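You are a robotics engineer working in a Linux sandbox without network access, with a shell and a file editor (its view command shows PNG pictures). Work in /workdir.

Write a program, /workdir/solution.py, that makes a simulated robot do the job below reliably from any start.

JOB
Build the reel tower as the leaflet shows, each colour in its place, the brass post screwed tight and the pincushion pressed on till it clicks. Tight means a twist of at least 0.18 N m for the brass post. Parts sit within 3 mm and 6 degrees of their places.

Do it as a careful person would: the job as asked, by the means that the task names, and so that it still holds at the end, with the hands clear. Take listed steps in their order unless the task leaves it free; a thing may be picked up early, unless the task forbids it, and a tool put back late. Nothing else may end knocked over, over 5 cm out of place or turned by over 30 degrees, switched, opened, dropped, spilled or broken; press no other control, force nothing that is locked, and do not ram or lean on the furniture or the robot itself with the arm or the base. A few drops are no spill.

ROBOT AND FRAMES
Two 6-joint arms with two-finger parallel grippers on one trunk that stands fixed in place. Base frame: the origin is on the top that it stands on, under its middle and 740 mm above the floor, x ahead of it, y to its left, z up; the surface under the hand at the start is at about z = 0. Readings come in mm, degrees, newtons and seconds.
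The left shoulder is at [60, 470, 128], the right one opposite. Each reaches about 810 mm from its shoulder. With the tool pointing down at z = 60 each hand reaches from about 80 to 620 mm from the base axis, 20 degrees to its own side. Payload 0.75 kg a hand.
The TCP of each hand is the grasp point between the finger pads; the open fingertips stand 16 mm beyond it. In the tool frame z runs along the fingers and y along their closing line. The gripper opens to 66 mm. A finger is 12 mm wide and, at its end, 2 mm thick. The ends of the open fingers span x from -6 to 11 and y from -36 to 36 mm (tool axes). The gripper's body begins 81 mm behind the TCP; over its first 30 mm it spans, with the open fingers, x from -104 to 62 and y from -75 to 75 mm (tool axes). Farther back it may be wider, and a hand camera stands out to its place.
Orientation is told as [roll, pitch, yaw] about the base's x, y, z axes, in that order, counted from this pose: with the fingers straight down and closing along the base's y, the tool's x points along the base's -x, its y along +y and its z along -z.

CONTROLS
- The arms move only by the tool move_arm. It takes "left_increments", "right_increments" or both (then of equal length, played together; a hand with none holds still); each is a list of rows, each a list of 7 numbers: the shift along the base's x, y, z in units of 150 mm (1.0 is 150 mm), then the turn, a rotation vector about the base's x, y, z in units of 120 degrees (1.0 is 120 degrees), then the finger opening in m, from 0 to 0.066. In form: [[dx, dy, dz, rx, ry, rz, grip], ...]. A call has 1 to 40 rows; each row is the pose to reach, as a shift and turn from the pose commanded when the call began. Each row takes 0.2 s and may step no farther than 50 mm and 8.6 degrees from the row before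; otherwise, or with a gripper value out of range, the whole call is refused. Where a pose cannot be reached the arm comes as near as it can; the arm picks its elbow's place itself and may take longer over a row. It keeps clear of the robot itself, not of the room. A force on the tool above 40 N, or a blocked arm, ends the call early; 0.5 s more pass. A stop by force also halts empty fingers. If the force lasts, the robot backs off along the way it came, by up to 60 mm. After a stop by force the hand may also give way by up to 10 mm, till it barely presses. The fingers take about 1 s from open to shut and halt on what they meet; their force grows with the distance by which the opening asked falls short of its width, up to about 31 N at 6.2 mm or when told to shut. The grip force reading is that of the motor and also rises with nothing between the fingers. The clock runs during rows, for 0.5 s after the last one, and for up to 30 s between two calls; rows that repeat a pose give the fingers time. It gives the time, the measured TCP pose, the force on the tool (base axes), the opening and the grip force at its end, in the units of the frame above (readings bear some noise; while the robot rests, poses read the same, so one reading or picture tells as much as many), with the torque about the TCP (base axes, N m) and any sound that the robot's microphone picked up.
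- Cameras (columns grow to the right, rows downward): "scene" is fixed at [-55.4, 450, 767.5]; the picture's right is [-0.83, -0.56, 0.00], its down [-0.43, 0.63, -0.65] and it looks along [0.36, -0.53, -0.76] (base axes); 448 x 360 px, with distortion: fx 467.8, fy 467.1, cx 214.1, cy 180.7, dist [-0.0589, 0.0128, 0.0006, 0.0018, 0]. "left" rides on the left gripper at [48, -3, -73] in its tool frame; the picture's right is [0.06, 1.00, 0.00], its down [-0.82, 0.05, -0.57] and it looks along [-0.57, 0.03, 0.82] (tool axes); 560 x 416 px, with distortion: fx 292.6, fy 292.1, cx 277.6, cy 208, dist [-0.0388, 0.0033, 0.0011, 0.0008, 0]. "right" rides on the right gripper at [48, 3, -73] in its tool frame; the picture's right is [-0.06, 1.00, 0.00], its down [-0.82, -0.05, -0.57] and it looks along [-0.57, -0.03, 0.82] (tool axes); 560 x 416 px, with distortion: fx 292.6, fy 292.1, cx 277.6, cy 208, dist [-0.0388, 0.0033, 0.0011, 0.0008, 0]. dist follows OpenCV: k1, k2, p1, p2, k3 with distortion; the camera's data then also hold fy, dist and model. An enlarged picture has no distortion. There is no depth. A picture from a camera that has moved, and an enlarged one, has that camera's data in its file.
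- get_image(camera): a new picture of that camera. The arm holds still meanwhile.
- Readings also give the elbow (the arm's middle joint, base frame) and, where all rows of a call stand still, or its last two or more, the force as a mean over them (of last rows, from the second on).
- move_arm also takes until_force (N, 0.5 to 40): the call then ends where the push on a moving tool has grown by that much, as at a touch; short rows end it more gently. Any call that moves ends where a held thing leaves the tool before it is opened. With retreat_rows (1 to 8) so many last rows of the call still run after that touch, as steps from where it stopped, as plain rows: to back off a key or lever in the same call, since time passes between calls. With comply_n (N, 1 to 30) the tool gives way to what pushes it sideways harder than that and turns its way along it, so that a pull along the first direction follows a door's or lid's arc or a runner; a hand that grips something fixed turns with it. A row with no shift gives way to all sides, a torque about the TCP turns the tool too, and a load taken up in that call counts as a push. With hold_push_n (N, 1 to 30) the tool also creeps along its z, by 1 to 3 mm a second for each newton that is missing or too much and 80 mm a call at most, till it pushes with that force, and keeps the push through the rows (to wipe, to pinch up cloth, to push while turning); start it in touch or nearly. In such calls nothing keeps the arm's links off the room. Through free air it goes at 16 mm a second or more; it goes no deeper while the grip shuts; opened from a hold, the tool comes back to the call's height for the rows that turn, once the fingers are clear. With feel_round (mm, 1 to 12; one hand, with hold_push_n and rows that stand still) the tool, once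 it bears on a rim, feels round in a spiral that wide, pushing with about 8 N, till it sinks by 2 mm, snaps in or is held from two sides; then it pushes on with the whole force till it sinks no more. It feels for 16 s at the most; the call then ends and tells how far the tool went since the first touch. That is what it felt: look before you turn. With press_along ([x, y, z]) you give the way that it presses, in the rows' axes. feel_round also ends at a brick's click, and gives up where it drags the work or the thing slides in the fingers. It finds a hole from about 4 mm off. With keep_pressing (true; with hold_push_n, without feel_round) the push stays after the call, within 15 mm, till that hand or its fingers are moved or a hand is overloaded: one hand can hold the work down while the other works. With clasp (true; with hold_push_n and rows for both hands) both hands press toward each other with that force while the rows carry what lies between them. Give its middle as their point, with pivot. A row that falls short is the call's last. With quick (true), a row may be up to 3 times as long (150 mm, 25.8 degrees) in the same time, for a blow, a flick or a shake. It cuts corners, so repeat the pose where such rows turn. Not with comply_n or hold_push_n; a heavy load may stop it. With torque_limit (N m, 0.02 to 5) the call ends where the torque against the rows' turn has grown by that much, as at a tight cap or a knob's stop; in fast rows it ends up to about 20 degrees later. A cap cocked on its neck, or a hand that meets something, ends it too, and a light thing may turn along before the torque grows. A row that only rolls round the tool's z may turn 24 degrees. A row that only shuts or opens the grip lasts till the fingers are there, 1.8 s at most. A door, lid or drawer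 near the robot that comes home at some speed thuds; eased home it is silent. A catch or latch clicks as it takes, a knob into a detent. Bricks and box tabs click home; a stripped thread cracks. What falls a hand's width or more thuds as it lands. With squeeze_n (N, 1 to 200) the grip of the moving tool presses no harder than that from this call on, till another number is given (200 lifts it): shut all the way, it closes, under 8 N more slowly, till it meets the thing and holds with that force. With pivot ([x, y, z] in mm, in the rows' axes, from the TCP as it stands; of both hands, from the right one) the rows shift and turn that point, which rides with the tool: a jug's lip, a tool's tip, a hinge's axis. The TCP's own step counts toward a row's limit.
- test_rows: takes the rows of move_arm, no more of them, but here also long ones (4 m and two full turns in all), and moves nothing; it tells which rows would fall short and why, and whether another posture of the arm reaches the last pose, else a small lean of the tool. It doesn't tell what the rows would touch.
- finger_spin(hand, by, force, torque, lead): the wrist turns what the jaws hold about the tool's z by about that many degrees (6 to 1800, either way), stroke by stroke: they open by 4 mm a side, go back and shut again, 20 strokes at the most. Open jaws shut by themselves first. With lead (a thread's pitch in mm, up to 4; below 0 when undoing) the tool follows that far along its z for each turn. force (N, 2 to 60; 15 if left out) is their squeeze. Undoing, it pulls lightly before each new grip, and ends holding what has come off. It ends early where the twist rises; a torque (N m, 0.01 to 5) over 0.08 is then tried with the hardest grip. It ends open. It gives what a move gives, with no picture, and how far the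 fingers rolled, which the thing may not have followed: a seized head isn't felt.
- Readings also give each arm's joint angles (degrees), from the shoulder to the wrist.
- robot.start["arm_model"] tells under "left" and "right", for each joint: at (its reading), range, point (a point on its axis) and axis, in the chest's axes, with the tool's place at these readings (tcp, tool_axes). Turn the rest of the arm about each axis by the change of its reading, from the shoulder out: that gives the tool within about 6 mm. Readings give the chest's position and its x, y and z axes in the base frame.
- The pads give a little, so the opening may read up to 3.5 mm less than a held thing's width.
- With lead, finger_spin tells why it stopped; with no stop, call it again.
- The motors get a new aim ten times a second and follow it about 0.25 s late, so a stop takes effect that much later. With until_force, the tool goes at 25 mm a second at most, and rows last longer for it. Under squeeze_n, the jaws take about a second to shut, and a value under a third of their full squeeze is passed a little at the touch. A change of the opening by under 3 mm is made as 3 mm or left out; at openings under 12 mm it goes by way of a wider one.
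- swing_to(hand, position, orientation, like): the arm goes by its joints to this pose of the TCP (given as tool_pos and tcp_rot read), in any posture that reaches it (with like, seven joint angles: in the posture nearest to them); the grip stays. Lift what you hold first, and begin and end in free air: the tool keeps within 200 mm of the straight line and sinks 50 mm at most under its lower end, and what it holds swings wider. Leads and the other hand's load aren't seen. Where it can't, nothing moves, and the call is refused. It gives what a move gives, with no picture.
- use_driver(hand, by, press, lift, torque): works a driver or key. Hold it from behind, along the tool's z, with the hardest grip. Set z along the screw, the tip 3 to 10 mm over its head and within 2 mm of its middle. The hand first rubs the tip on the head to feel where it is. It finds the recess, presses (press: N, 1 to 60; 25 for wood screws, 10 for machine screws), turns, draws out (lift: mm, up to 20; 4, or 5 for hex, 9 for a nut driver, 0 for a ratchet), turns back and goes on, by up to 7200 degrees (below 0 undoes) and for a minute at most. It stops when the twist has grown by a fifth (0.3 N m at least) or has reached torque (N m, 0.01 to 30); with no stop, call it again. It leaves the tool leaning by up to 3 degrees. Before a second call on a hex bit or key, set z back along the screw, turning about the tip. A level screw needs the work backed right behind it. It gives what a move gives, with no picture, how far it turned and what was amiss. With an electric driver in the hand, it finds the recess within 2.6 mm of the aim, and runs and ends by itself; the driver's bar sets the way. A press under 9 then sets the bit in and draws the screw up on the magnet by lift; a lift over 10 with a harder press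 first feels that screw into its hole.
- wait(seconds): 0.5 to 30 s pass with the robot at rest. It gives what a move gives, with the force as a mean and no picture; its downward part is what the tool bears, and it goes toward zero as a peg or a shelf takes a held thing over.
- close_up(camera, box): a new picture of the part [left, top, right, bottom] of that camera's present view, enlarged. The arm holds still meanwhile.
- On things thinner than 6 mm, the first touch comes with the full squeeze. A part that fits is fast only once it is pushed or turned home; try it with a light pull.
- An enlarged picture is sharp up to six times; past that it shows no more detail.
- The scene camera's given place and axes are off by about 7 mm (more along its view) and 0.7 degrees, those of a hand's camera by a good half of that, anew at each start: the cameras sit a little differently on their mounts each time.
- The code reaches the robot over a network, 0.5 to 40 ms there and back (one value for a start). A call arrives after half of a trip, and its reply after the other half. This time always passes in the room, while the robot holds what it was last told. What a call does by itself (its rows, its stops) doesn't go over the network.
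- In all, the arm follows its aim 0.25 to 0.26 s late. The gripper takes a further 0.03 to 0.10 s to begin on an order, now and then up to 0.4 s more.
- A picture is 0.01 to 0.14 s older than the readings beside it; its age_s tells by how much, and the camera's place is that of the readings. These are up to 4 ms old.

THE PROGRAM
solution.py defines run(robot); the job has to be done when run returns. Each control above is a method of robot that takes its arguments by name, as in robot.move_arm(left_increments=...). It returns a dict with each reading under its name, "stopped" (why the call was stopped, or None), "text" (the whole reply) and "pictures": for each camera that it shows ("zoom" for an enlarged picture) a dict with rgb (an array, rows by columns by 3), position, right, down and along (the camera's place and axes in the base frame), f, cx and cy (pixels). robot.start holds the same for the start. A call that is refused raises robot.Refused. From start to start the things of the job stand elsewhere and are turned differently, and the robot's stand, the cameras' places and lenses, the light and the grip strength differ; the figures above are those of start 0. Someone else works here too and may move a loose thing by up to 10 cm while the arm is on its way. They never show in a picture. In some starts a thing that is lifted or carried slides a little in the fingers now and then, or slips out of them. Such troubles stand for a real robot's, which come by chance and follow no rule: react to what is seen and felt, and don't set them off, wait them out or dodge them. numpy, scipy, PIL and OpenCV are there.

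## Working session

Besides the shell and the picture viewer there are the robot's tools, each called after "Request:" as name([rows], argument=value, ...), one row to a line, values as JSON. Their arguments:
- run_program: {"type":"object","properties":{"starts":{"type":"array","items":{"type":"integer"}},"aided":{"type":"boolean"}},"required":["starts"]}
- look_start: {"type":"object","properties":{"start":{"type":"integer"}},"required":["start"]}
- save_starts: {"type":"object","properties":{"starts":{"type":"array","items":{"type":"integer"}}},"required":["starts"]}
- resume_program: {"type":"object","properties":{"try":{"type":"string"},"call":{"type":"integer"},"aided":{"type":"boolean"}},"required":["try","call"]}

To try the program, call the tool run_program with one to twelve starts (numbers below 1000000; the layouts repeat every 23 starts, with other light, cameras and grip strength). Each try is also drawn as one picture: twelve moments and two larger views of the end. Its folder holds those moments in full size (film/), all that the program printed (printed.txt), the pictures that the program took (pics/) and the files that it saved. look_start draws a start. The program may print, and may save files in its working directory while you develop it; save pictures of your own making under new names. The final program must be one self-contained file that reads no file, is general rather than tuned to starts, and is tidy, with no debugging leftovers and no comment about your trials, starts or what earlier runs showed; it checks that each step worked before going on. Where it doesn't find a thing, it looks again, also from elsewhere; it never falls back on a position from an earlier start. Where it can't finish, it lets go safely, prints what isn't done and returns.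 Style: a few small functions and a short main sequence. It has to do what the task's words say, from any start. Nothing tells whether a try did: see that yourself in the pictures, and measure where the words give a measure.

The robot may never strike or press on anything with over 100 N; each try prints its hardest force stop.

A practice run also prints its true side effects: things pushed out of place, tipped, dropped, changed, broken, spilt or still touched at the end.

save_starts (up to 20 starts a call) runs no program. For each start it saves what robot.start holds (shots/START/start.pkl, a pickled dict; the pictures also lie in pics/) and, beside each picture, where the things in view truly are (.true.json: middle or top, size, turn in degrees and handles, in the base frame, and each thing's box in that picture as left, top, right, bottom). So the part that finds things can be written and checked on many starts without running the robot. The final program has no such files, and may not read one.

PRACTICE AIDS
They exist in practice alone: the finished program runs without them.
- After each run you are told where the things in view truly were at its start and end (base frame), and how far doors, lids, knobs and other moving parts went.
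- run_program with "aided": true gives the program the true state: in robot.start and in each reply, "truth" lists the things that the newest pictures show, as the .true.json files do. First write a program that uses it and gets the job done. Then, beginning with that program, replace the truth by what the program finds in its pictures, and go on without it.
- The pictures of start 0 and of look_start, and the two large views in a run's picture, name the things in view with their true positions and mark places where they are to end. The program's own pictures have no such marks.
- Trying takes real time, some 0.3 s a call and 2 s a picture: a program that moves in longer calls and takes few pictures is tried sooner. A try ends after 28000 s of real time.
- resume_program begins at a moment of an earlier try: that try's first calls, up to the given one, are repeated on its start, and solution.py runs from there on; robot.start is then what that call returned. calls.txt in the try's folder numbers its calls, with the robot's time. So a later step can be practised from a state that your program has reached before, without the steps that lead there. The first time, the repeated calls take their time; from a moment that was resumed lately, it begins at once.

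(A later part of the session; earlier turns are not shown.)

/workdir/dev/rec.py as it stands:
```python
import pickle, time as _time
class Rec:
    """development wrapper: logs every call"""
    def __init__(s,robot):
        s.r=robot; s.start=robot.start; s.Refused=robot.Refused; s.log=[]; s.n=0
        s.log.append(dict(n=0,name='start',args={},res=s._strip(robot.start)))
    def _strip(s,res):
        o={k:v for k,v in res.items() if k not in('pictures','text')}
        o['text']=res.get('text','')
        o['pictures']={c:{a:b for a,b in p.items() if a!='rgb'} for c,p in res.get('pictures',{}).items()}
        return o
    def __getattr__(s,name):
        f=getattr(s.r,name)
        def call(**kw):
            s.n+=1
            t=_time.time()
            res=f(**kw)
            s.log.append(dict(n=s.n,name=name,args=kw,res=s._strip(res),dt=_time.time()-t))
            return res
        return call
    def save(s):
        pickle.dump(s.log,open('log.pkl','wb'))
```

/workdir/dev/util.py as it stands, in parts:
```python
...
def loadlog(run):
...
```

View /workdir/pics/m1.png

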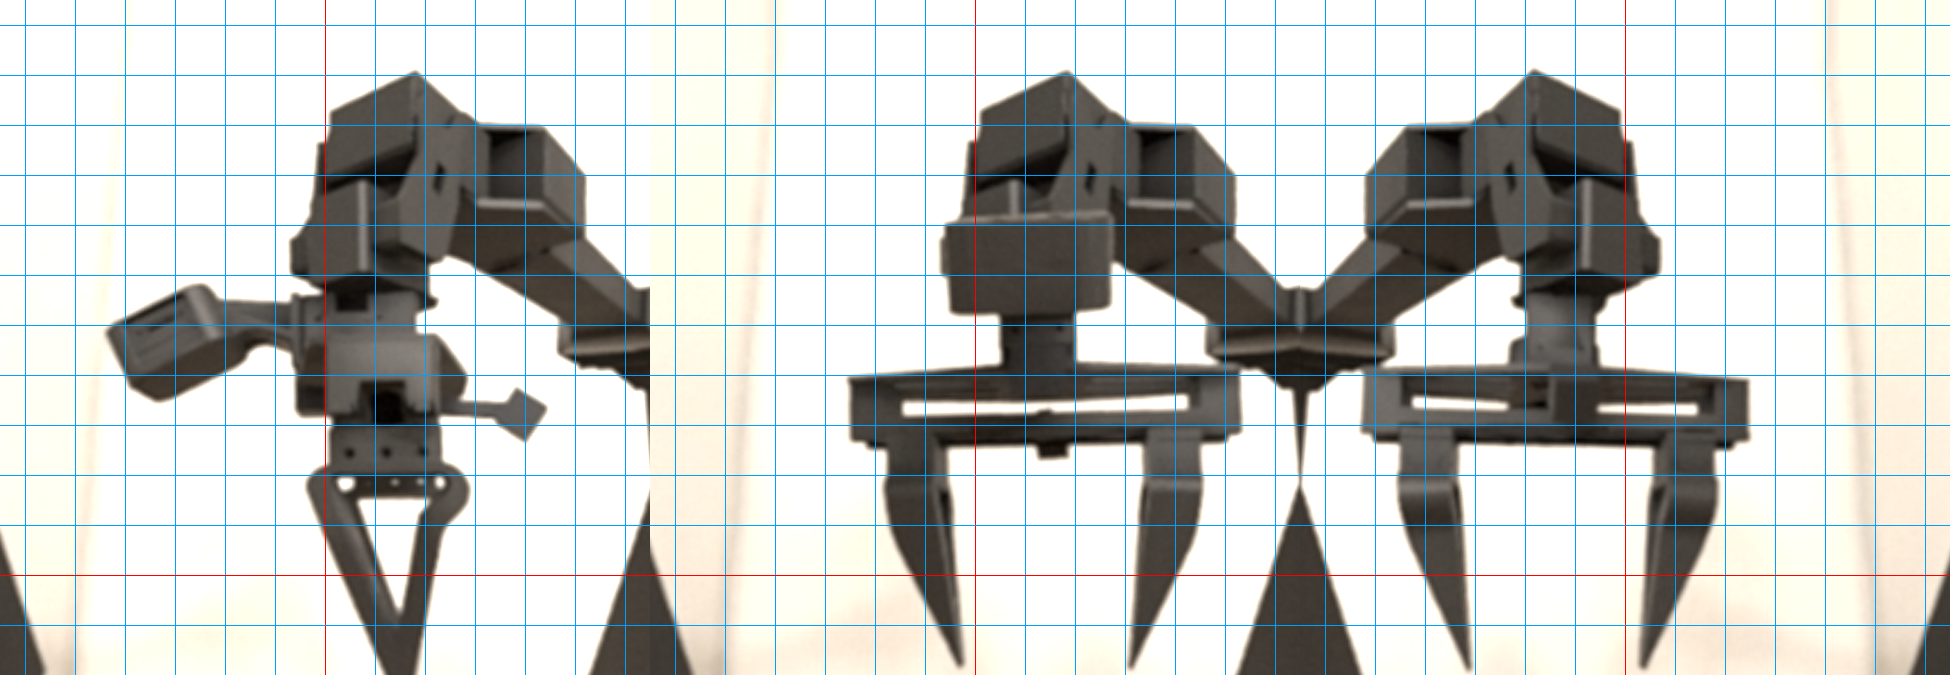

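```bash
cd /workdir
mkdir -p src; cat > src/a_geometry.py <<'E'
"""Builds the reel tower of the leaflet with two soft arms and their hand cameras.

Lengths are in mm and angles in degrees. A pose is a 4 x 4 matrix in the base frame.
"""
import itertools

import cv2
import numpy as np
from scipy.ndimage import gaussian_filter1d
from scipy.optimize import least_squares
from scipy.spatial.transform import Rotation

X, Y, Z = np.eye(3)


class Trouble(Exception):
    """A step did not work out."""


# ------------------------------------------------------------------ geometry

def turn(vector):
    """Rotation matrix of a rotation vector."""
    return Rotation.from_rotvec(np.array(vector, float), degrees=True).as_matrix()


def turn_vector(matrix):
    return Rotation.from_matrix(matrix).as_rotvec(degrees=True)


def pose(place=(0, 0, 0), rotation=np.eye(3)):
    matrix = np.eye(4)
    matrix[:3, :3], matrix[:3, 3] = rotation, place
    return matrix


def moved(frame, points):
    return np.asarray(points) @ frame[:3, :3].T + frame[:3, 3]


def nudged(frame, change):
    """The pose shifted by change[:3] and turned about its own origin by change[3:]."""
    return pose(frame[:3, 3] + change[:3], turn(change[3:]) @ frame[:3, :3])


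def shifted(frame, shift):
    return pose(frame[:3, 3] + shift, frame[:3, :3])


def difference(start, end):
    """The change that nudges one pose into another."""
    return np.r_[end[:3, 3] - start[:3, 3], turn_vector(end[:3, :3] @ start[:3, :3].T)]


def unit(vectors):
    return vectors / (np.linalg.norm(vectors, axis=-1, keepdims=True) + 1e-12)


def heading(angles):
    """Level unit vectors at these angles from x."""
    angles = np.radians(angles)
    return np.stack([np.cos(angles), np.sin(angles), 0 * angles], -1)


def bearing(vector):
    return np.degrees(np.arctan2(vector[1], vector[0]))


def angle_between(first, second):
    return np.degrees(np.arccos(np.clip(unit(first) @ unit(second), -1, 1)))


def axes(along, across):
    """Rotation whose z is `along` and whose y is as near as can be to `across`."""
    along = unit(np.asarray(along, float))
    first = unit(np.cross(across, along))
    return np.column_stack([first, np.cross(along, first), along])


inverse, length = np.linalg.inv, np.linalg.norm
E
cat > src/c_camera.py <<'E'


# ------------------------------------------------------------------ pictures

class View:
    """A picture with the calibrated pose of its camera."""

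    def __init__(self, picture, frame, occluders=()):
        self.rgb = picture["rgb"].astype(np.float32)
        self.frame, self.eye, self.occluders = frame, frame[:3, 3], list(occluders)
        self.focal = np.array([picture["f"], picture.get("fy", picture["f"])])
        self.middle = np.array([picture["cx"], picture["cy"]])
        self.distortion = np.array(picture.get("dist", np.zeros(5)), float)
        self.size = np.array(self.rgb.shape[1::-1])

    def project(self, points):
        local = (points - self.eye) @ self.frame[:3, :3]
        a, b = (local[..., k] / np.maximum(local[..., 2], 1) for k in (0, 1))
        a, b = np.clip(a, -2, 2), np.clip(b, -2, 2)
        k1, k2, p1, p2, _ = self.distortion
        square = a * a + b * b
        gain = 1 + k1 * square + k2 * square ** 2
        return self.middle + self.focal * np.stack([a * gain + 2 * p1 * a * b + p2 * (square + 2 * a * a),
                                                    b * gain + 2 * p2 * a * b + p1 * (square + 2 * b * b)], -1)

    def shows(self, pixels, margin=2):
        return ((pixels > margin) & (pixels < self.size - 1 - margin)).all(-1)

    def colours(self, pixels):
        grid = pixels.reshape(-1, pixels.shape[-2], 2).astype(np.float32)
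        found = cv2.remap(self.rgb, grid, None, cv2.INTER_CUBIC, borderMode=cv2.BORDER_REPLICATE)
        return found.reshape(pixels.shape[:-1] + (3,))

    def scale(self, point):
        """Pixels to the millimetre at a point."""
        return self.focal[0] / max((point - self.eye) @ self.frame[:3, 2], 1)
E
cat > src/d_arm.py <<'E'


# ------------------------------------------------------------------ arms

UPPER_ARM, FOREARM, HAND = np.array([60., 0, 300]), 300., 200.
JOINT_LOW = np.array([-100, -95, 14, -168, 12, -168])
JOINT_HIGH = np.array([120, 66, 170, 168, 122, 168])
PARKED = np.array([0., -20, 80, 0, 110, 0])
TOOL_DOWN = np.diag([-1., 1, -1])
WIDE_OPEN = 66.


class Arm:
    """One arm: its kinematics, the errors of its readings and camera, and its moves."""

    def __init__(self, robot, side):
        self.robot, self.side, self.sign = robot, side, 1 if side == "right" else -1
        start = robot.start
        self.shoulder = np.add(start["arm_model"][side]["point"][1], start["chest position"])
        self.errors = np.zeros(15)  # joint offsets, camera mount shift and turn, shoulder shift
        self.sightings = []
        self.opening = WIDE_OPEN
        self.take_readings(start, np.array(start[side + "_joint angles"])[[0, 1, 3, 4, 5, 6]])
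        self.given_mount = inverse(self.read_pose) @ self.given_camera(start["pictures"][side])
        self.aim = None

    # Kinematics

    def chain(self, joints):
        """The tool's pose, and each joint's axis and place, for true joint angles."""
        rotation, place, axes_, places = np.eye(3), self.shoulder, [], []
        links = [(self.sign * Z, 0 * X), (Y, UPPER_ARM), (Y, FOREARM * X),
                 (self.sign * X, 0 * X), (Y, 0 * X), (self.sign * X, HAND * X)]
        for (axis, link), angle in zip(links, joints - np.array([0, 0, 90, 0, 0, 0])):
            axes_.append(rotation @ axis)
            places.append(place)
            rotation = rotation @ cv2.Rodrigues(axis * np.radians(angle))[0]
            place = place + rotation @ link
        return pose(place, rotation[:, ::-1] * [-1, 1, 1]), np.array(axes_), np.array(places)

    def unchain(self, tool):
        """Joint angles that give this pose, elbow up, or None."""
        wrist = tool[:3, 3] - HAND * tool[:3, 2] - self.shoulder
        span, upper = length(wrist), length(UPPER_ARM)
        if not 60 < span < upper + FOREARM - .1:
            return None
        at_shoulder = np.degrees(np.arccos((span ** 2 + upper ** 2 - FOREARM ** 2) / (2 * span * upper)))
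        at_elbow = np.degrees(np.arccos((upper ** 2 + FOREARM ** 2 - span ** 2) / (2 * upper * FOREARM)))
        crank = angle_between(UPPER_ARM, Z)
        lift, bend = angle_between(wrist, Z) - at_shoulder - crank, 180 + crank - at_elbow
        forearm = turn(bearing(wrist) * Z) @ turn((lift + bend - 90) * Y)
        rest = forearm.T @ (tool[:3, 2::-1] * [1, 1, -1])
        twist, roll = np.degrees(np.arctan2([rest[1, 0], rest[0, 1]], [-rest[2, 0], rest[0, 2]]))
        return np.array([self.sign * bearing(wrist), lift, bend,
                         self.sign * twist, angle_between(rest[:, 0], X), self.sign * roll])

    def tool_at(self, joints, errors=None):
        """The true pose of the tool at these readings of the joints."""
        errors = self.errors if errors is None else errors
        return shifted(self.chain(joints + errors[:6])[0], errors[12:])

    def joints_for(self, tool):
        """The readings at which the tool truly has this pose, or None where it is out of reach."""
        joints = self.unchain(shifted(tool, -self.errors[12:]))
        if joints is not None:
            joints = joints - self.errors[:6]
            return joints if ((joints > JOINT_LOW) & (joints < JOINT_HIGH)).all() else None

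    def mount(self, errors=None):
        return nudged(self.given_mount, (self.errors if errors is None else errors)[6:12])

    @property
    def tool(self):
        return self.tool_at(self.joints)

    def sag_and_friction(self, joints):
        """How far each joint rests beyond its aim, and how far it trails it when moving."""
        tool, axes_, places = self.chain(joints)
        weights = [(7.8, places[1:3].mean(0), 1), (6.9, places[2:4].mean(0), 2), (8.8, moved(tool, [-10, 0, -110]), 5)]
        load = sum(np.einsum("ij,ij->i", np.cross(middle - places, -Z), axes_) * (np.arange(6) <= last) * weight
                   for weight, middle, last in weights) / 1000
        return load * [0, .14, .1, .55, .4, 0], np.array([.15, .1, .42, .22, .28, .2]) + abs(load) * [0, .1, 0, 0, 0, 0]

    # Readings and pictures

    def take_readings(self, reply, near):
        """Keeps a reply, and works out the joint angles more finely than they are told."""
        self.reply = reply
        self.width = reply[self.side + "_grip_width"]
        angles = Rotation.from_euler("xyz", reply[self.side + "_tcp_rot"], degrees=True)
        self.read_pose = pose(reply[self.side + "_tool_pos"], angles.as_matrix() @ TOOL_DOWN)
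        joints = self.unchain(self.read_pose)
        self.joints = joints if joints is not None and abs(joints - near).max() < 2 else near

    def call(self, control, **arguments):
        reply = getattr(self.robot, control)(**arguments)
        self.take_readings(reply, np.array(reply[self.side + "_joint angles"])[[0, 1, 3, 4, 5, 6]])
        return reply

    @staticmethod
    def given_camera(picture):
        rotation = Rotation.from_matrix(np.column_stack([picture[k] for k in ("right", "down", "along")]))
        return pose(picture["position"], rotation.as_matrix())

    def look(self, points=None):
        """A picture of the hand's camera: the whole view, or an enlarged part that holds these points."""
        camera, whole = self.tool @ self.mount(), self.robot.start["pictures"][self.side]
        view = View(whole, camera)
        if points is not None:
            pixels = view.project(points).clip(0, view.size - 1)
            half = view.size / 2 * np.clip(((np.ptp(pixels, axis=0) + 16) / view.size).max(), 1 / 6, 1)
            middle = ((pixels.min(0) + pixels.max(0)) / 2).clip(half, view.size - half)
            if half[0] < .45 * view.size[0]:
                box = np.r_[middle - half, middle + half].round().astype(int).tolist()
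                return View(self.robot.close_up(camera=self.side, box=box)["pictures"]["zoom"], camera)
        return View(self.robot.get_image(camera=self.side)["pictures"][self.side], camera)

    def calibrate(self, foot):
        """Fits the arm's errors to all its sightings of the tower's foot."""
        spread = np.r_[1, .7, .7, 3, 3, 3, 4, 4, 6, .4, .4, .4, 4, 4, 1]

        def misfit(errors):
            mount = self.mount(errors)
            gaps = [difference(foot, self.tool_at(joints, errors) @ mount @ seen) for joints, seen in self.sightings]
            return np.r_[np.ravel(np.array(gaps) / [.4, .4, .4, .12, .12, .12]), errors / spread]

        self.errors = least_squares(misfit, self.errors, loss="soft_l1").x

    # Moves

    def restate_aim(self):
        """Gives the arm a known aim where it stands, as rows count from the last aim."""
        self.aim = self.chain(self.joints - self.sag_and_friction(self.joints)[0])[0]
        angles = Rotation.from_matrix(self.aim[:3, :3] @ TOOL_DOWN).as_euler("xyz", degrees=True)
        self.call("swing_to", hand=self.side, position=self.aim[:3, 3].tolist(), orientation=angles.tolist(),
                  like=self.reply[self.side + "_joint angles"])

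    def send(self, changes, **options):
        """One call of rows, each a change from the present aim."""
        rows = [[*(change[:3] / 150), *(change[3:] / 120), self.opening / 1000] for change in changes]
        reply = self.call("move_arm", **{self.side + "_increments": rows}, **options)
        self.aim = None if reply["stopped"] or self.aim is None else nudged(self.aim, changes[-1])
        return reply

    def follow(self, path, pace=1., trim=0):
        """Goes through joint readings, aiming off for sag and friction."""
        if self.aim is None:
            self.restate_aim()
        aims, last = [self.aim], self.joints
        for joints in path:
            sag, friction = self.sag_and_friction(joints)
            aim = self.chain(joints - sag + friction * np.tanh((joints - last) / .08) + trim)[0]
            change = difference(aims[-1], aim)
            count = int(max(length(change[:3]) / 40, length(change[3:]) / 8) / pace) + 1
            aims += [nudged(aims[-1], change * k / count) for k in range(1, count + 1)]
            last = joints
        for first in range(1, len(aims), 18):
            reply = self.send([difference(self.aim, aim) for aim in aims[first:first + 18]])
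            if reply["stopped"]:
                raise Trouble(f"the {self.side} arm was stopped: {reply['stopped']}")

    def joint_path(self, start, end):
        count = int(abs((end - start) / [3.5, 3.5, 4.5, 6, 6, 7]).max()) + 1
        return [start + (end - start) * k / count for k in range(1, count + 1)]

    def line_path(self, start, end, step=15):
        """Joint readings along a straight line of the tool, or None where it leaves the reach."""
        change = difference(start, end)
        count = int(max(length(change[:3]) / step, length(change[3:]) / 5)) + 1
        path = [self.joints_for(nudged(start, change * k / count)) for k in range(1, count + 1)]
        if all(joints is not None for joints in path) and abs(np.diff(path, axis=0)).max(initial=0) < 40:
            return path

    def glide(self, tool, step=15, within=None):
        """Takes the tool straight to a pose, and corrects till it is within so many millimetres."""
        path = self.line_path(self.tool, tool, step)
        if path is None:
            raise Trouble(f"the {self.side} hand cannot reach there")
        self.follow(path)
        trim = 0
        for _ in range(6 if within else 0):
            if length(self.tool[:3, 3] - tool[:3, 3]) < within:
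                break
            self.follow(path[-1:], trim=trim)
            trim = trim + .4 * np.clip(path[-1] - self.joints, -1, 1)

    def grip(self, opening, **options):
        self.opening = float(np.clip(opening, 0, WIDE_OPEN))
        return self.send([np.zeros(6)] * 3, **options)
E
cat > dev/geo.py <<'E'
def look_pose(arm,P,dist,azim,elev,off=18):
    # camera at dist from P, seen from azim/elev; P 'off' degrees above the picture's middle
    d=heading(azim)*np.cos(np.radians(elev))+Z*np.sin(np.radians(elev))
    best=None
    for roll in range(0,360,15):
        right=turn(-d*roll)@heading(azim+90)
        C=pose(P+dist*d,axes(-d,np.cross(-d,right))@turn(-off*X))
        T=C@inverse(arm.mount());q=arm.joints_for(T)
        if q is None: continue
        c=abs(q[3])/2+abs(q[5])/4+abs((roll+180)%360-180)/2+max(0,T[2,2]+.5)*300
        if best is None or c<best[0]: best=(c,q,T)
    return best
def goto(arm,T,h=230):
    t=arm.tool
    if t[2,3]<h-5: arm.glide(shifted(t,Z*(h-t[2,3])),30)
    up=shifted(T,Z*max(0,h-T[2,3]));q=arm.joints_for(up)
    arm.follow(arm.joint_path(arm.joints,q))
    if T[2,3]<h: arm.glide(T,30)
def run(robot):
    robot=Rec(robot)
    a,b=Arm(robot,'right'),Arm(robot,'left')
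    for arm in(a,b): arm.follow(arm.joint_path(arm.joints,PARKED))
    F=np.array([300,-120,33.])
    def shot(arm,P,dist,az,el,size,tag):
        r=look_pose(arm,np.array(P,float),dist,az,el)
        if r is None: print('no pose',tag,az,el);return
        try: goto(arm,r[2],200)
        except Exception as e: print(tag,e);return
        robot.log[-1]['tag']=tag
        arm.look();robot.log[-1]['tag']=tag
        if size: arm.look(np.array(P)+size*np.vstack([np.eye(3),-np.eye(3)]));robot.log[-1]['tag']=tag+' zoom'
    for az,el,d in[(-120,75,230),(-120,55,230),(-170,65,230),(-70,65,230),(180,85,260),(-90,85,200),(60,80,260),(0,75,260)]: shot(a,F,d,az,el,0,'foot')
    shot(a,[414,-98,70],230,-150,35,75,'column');shot(a,[414,-98,110],180,-150,35,30,'column top');shot(a,[414,-98,110],190,-150,75,30,'column top')
    shot(a,[414,-98,20],260,-110,40,30,'column low')
    shot(a,[443,-248,22],200,-134,60,40,'post');shot(a,[443,-248,22],200,-80,45,40,'post');shot(a,[443,-248,22],200,150,50,40,'post')
    shot(a,[307,-411,25],170,180,45,32,'cushion');shot(a,[307,-411,25],180,-150,80,32,'cushion')
    shot(a,[190,-312,31],170,-120,50,32,'reel');shot(a,[136,-147,13],190,-90,50,32,'lying');shot(a,[136,-147,13],190,-90,85,32,'lying');shot(a,[136,-147,13],200,70,60,32,'lying')
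    shot(a,F,170,-150,80,20,'socket');shot(a,F+66.3*heading(216),170,-150,80,10,'hole');shot(a,F-[85,0,15],200,180,45,30,'side')
    goto(a,a.tool_at(PARKED))
    for az,el,d in[(110,60,260),(110,45,260),(140,50,280),(80,50,280),(110,55,340),(125,45,220)]: shot(b,F,d,az,el,0,'foot')
    shot(b,[487,179,20],200,150,70,60,'tier');shot(b,[487,179,20],180,150,45,60,'tier')
    shot(b,[282,128,30],230,120,80,0,'rack');shot(b,[282,128,30],230,180,50,0,'rack');shot(b,[255,200,50],170,130,45,35,'peg');shot(b,[410,20,20],200,140,60,35,'block')
    robot.save()
E
cat > build.sh <<'E'
#!/bin/bash
# usage: build.sh extra.py...   (development build)
cat src/[a-y]_*.py dev/rec.py "$@" > solution.py
python3 -m py_compile solution.py
E
chmod +x build.sh; ./build.sh dev/geo.py; python3 - <<'E'
import pickle,numpy as np
from solution import *
class R: start=pickle.load(open('shots/0/start.pkl','rb'))
for s in('left','right'):
    a=Arm(R,s);print(a.joints,a.given_mount.round(3))
    q=np.array([40,10,70,30,60,-50.]);print(a.unchain(a.chain(q)[0]))
print(look_pose(a,np.array([414,-98,70.]),230,-150,35))
E
```

```text
[ 3.78322977e+01 -4.05169169e+00  8.61018543e+01 -2.72244382e-02
  9.87303918e+01  3.78257307e+01] [[ 5.9000e-02 -8.1700e-01 -5.7400e-01  4.7165e+01]
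 [ 9.9800e-01  4.8000e-02  3.5000e-02 -1.4650e+00]
 [-1.0000e-03 -5.7500e-01  8.1800e-01 -7.2826e+01]
 [ 0.0000e+00  0.0000e+00  0.0000e+00  1.0000e+00]]
[ 40.  10.  70.  30.  60. -50.]
[ 5.52665158e+01  3.53599787e+01  3.78347578e+01 -5.40837779e-02
  1.07747238e+02  5.48469628e+01] [[-6.1000e-02 -8.1700e-01 -5.7400e-01  4.7615e+01]
 [ 9.9800e-01 -5.0000e-02 -3.5000e-02  2.1140e+00]
 [ 0.0000e+00 -5.7500e-01  8.1800e-01 -7.2624e+01]
 [ 0.0000e+00  0.0000e+00  0.0000e+00  1.0000e+00]]
[ 40.  10.  70.  30.  60. -50.]
(np.float64(78.93052773125913), array([ 47.03561253, -14.46059295, 131.24989944,   8.35265785,
        15.35828683,  59.01679523]), array([[-8.69042096e-01,  1.27534195e-01,  4.78017641e-01,
         3.26661404e+02],
       [ 4.17272242e-01,  7.08042091e-01,  5.69701916e-01,
        -1.72193761e+02],
       [-2.65800135e-01,  6.94558440e-01, -6.68534862e-01,
         1.64558474e+02],
       [ 0.00000000e+00,  0.00000000e+00,  0.00000000e+00,
         1.00000000e+00]]))
```

```bash
cd /workdir; python3 - <<'E'
import pickle,numpy as np,sys
sys.path.insert(0,'dev')
from solution import *
from util import *
M=[]
for k in range(40):
    class R: start=pickle.load(open(f'shots/{k}/start.pkl','rb'))
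    M.append([np.r_[Arm(R,s).given_mount[:3,3],turn_vector(Arm(R,s).given_mount[:3,:3]),R.start['pictures'][s]['f'],R.start['pictures'][s]['rgb'].shape[:2]] for s in('left','right')])
M=np.array(M);print(M.mean(0),M.std(0),M[:8,1],sep='\n')
for s in range(4):
    log=loadlog(f'007_start{s}');D=[]
    for l in log[1:]:
        if l['name']=='get_image' and l['args']['camera']=='right':
            st=l['state'];T=pose(st['right_tool_pos'],Rotation.from_euler('xyz',st['right_tcp_rot'],degrees=True).as_matrix()@TOOL_DOWN)
            m=inverse(T)@Arm.given_camera(l['res']['pictures']['right']);D.append(np.r_[m[:3,3],turn_vector(m[:3,:3])])
    print(np.mean(D,0),np.std(D,0))
E
```

```text
[[ 47.55  -2.97 -72.75 -28.07 -26.44  83.63 292.6  416.   560.  ]
 [ 47.78   2.9  -72.53 -26.88 -28.52  90.19 292.6  416.   560.  ]]
[[1.2  1.14 0.15 0.07 0.07 0.06 0.   0.   0.  ]
 [0.35 0.35 0.17 0.07 0.07 0.06 0.   0.   0.  ]]
[[ 47.61   2.11 -72.62 -26.84 -28.53  90.27 292.6  416.   560.  ]
 [ 47.5    3.24 -72.25 -26.77 -28.59  90.05 292.6  416.   560.  ]
 [ 48.01   2.77 -72.72 -26.89 -28.61  90.3  292.6  416.   560.  ]
 [ 48.01   2.63 -72.33 -26.91 -28.45  90.16 292.6  416.   560.  ]
 [ 47.82   2.55 -72.53 -26.95 -28.6   90.14 292.6  416.   560.  ]
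 [ 48.02   3.22 -72.64 -26.86 -28.61  90.18 292.6  416.   560.  ]
 [ 47.34   3.13 -72.56 -26.92 -28.58  90.11 292.6  416.   560.  ]
 [ 48.31   2.91 -72.64 -26.84 -28.49  90.16 292.6  416.   560.  ]]
[ 47.63   2.96 -72.67 -26.89 -28.5   90.21] [0.44 0.48 0.29 0.07 0.05 0.05]
[ 47.73   2.78 -72.33 -26.9  -28.49  90.15] [0.37 0.38 0.2  0.09 0.11 0.05]
[ 47.73   2.96 -72.7  -26.87 -28.54  90.26] [0.31 0.29 0.23 0.05 0.07 0.03]
[ 47.71   2.98 -72.51 -26.9  -28.53  90.14] [0.51 0.42 0.29 0.07 0.07 0.06]
```

Request:
run_program(starts=[0])

```text
start 0: the program ran to its end; ended at 358 s after 192 calls; force stops 0; side effects: none; picture: runs/009_start0/film.png
truly, at the start (base frame, mm): reel peg middle [255.0, 200.0, 40.0], turned -90.0 degrees; silk reel middle [428.0, -194.0, 31.0], turned -130.0 degrees; reel peg middle [255.0, 152.0, 40.0], turned -90.0 degrees; silk reel middle [136.0, -147.0, 13.0], turned -88.0 degrees; reel peg middle [255.0, 104.0, 40.0], turned -90.0 degrees; silk reel middle [483.0, -383.0, 31.0], turned 60.0 degrees; reel peg middle [255.0, 56.0, 40.0], turned -90.0 degrees; silk reel middle [189.0, 34.0, 31.0], turned 8.0 degrees; reel peg middle [310.0, 200.0, 40.0], turned -90.0 degrees; silk reel middle [190.0, -312.0, 31.0], turned -91.0 degrees; reel peg middle [310.0, 152.0, 40.0], turned -90.0 degrees; silk reel middle [356.0, -478.0, 31.0], turned 115.0 degrees; reel peg middle [310.0, 104.0, 40.0], turned -90.0 degrees; silk reel middle [253.0, -505.0, 31.0], turned -154.0 degrees; reel peg middle [310.0, 56.0, 40.0], turned -90.0 degrees; silk reel middle [427.0, -338.0, 31.0], turned -175.0 degrees
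truly, at the end (base frame, mm): silk reel middle [428.0, -194.0, 31.0], turned -130.0 degrees; reel peg middle [255.0, 152.0, 40.0], turned -90.0 degrees; silk reel middle [136.0, -147.0, 13.0], turned -88.0 degrees; reel peg middle [255.0, 104.0, 40.0], turned -90.0 degrees; silk reel middle [483.0, -383.0, 31.0], turned 60.0 degrees; reel peg middle [255.0, 56.0, 40.0], turned -90.0 degrees; silk reel middle [189.0, 34.0, 31.0], turned 8.0 degrees; reel peg middle [310.0, 200.0, 40.0], turned -90.0 degrees; silk reel middle [190.0, -312.0, 31.0], turned -91.0 degrees; reel peg middle [310.0, 152.0, 40.0], turned -90.0 degrees; silk reel middle [356.0, -478.0, 31.0], turned 115.0 degrees; reel peg middle [310.0, 104.0, 40.0], turned -90.0 degrees; silk reel middle [253.0, -505.0, 31.0], turned -154.0 degrees; reel peg middle [310.0, 56.0, 40.0], turned -90.0 degrees; silk reel middle [427.0, -338.0, 31.0], turned -175.0 degrees; tower column middle [414.0, -98.0, 67.0], turned 0.0 degrees
lying unsupported operand type(s) for -: 'NoneType' and 'float'
foot unsupported operand type(s) for -: 'NoneType' and 'float'
```

```bash
cd /workdir; cat >> dev/util.py <<'E'
def sheet(ims,cols=4,scale=1.,out='/workdir/pics/m1.png',labels=None):
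    from PIL import ImageDraw
    ims=[Image.open(i).convert('RGB') if isinstance(i,str) else Image.fromarray(np.clip(i,0,255).astype('u1')) for i in ims]
    ims=[i.resize((int(i.width*scale),int(i.height*scale)),Image.LANCZOS) for i in ims]
    w=max(i.width for i in ims);h=max(i.height for i in ims)
    M=Image.new('RGB',(w*cols,h*((len(ims)+cols-1)//cols)))
    for k,i in enumerate(ims):
        if labels: ImageDraw.Draw(i).text((3,3),str(labels[k]),fill=(0,255,0),font_size=14)
        M.paste(i,((k%cols)*w,(k//cols)*h))
    M.save(out)
E
python3 - <<'E'
import sys; sys.path.insert(0,'dev')
from util import *
log=loadlog('009');L=[l for l in log if 'zoom' in l.get('tag','') or l.get('tag')=='rack' and 'file' in l]
sheet([l['file'] for l in L],4,.88,labels=[f"{l['n']} {l['tag']}" for l in L])
E
```

```text
(no output)
```

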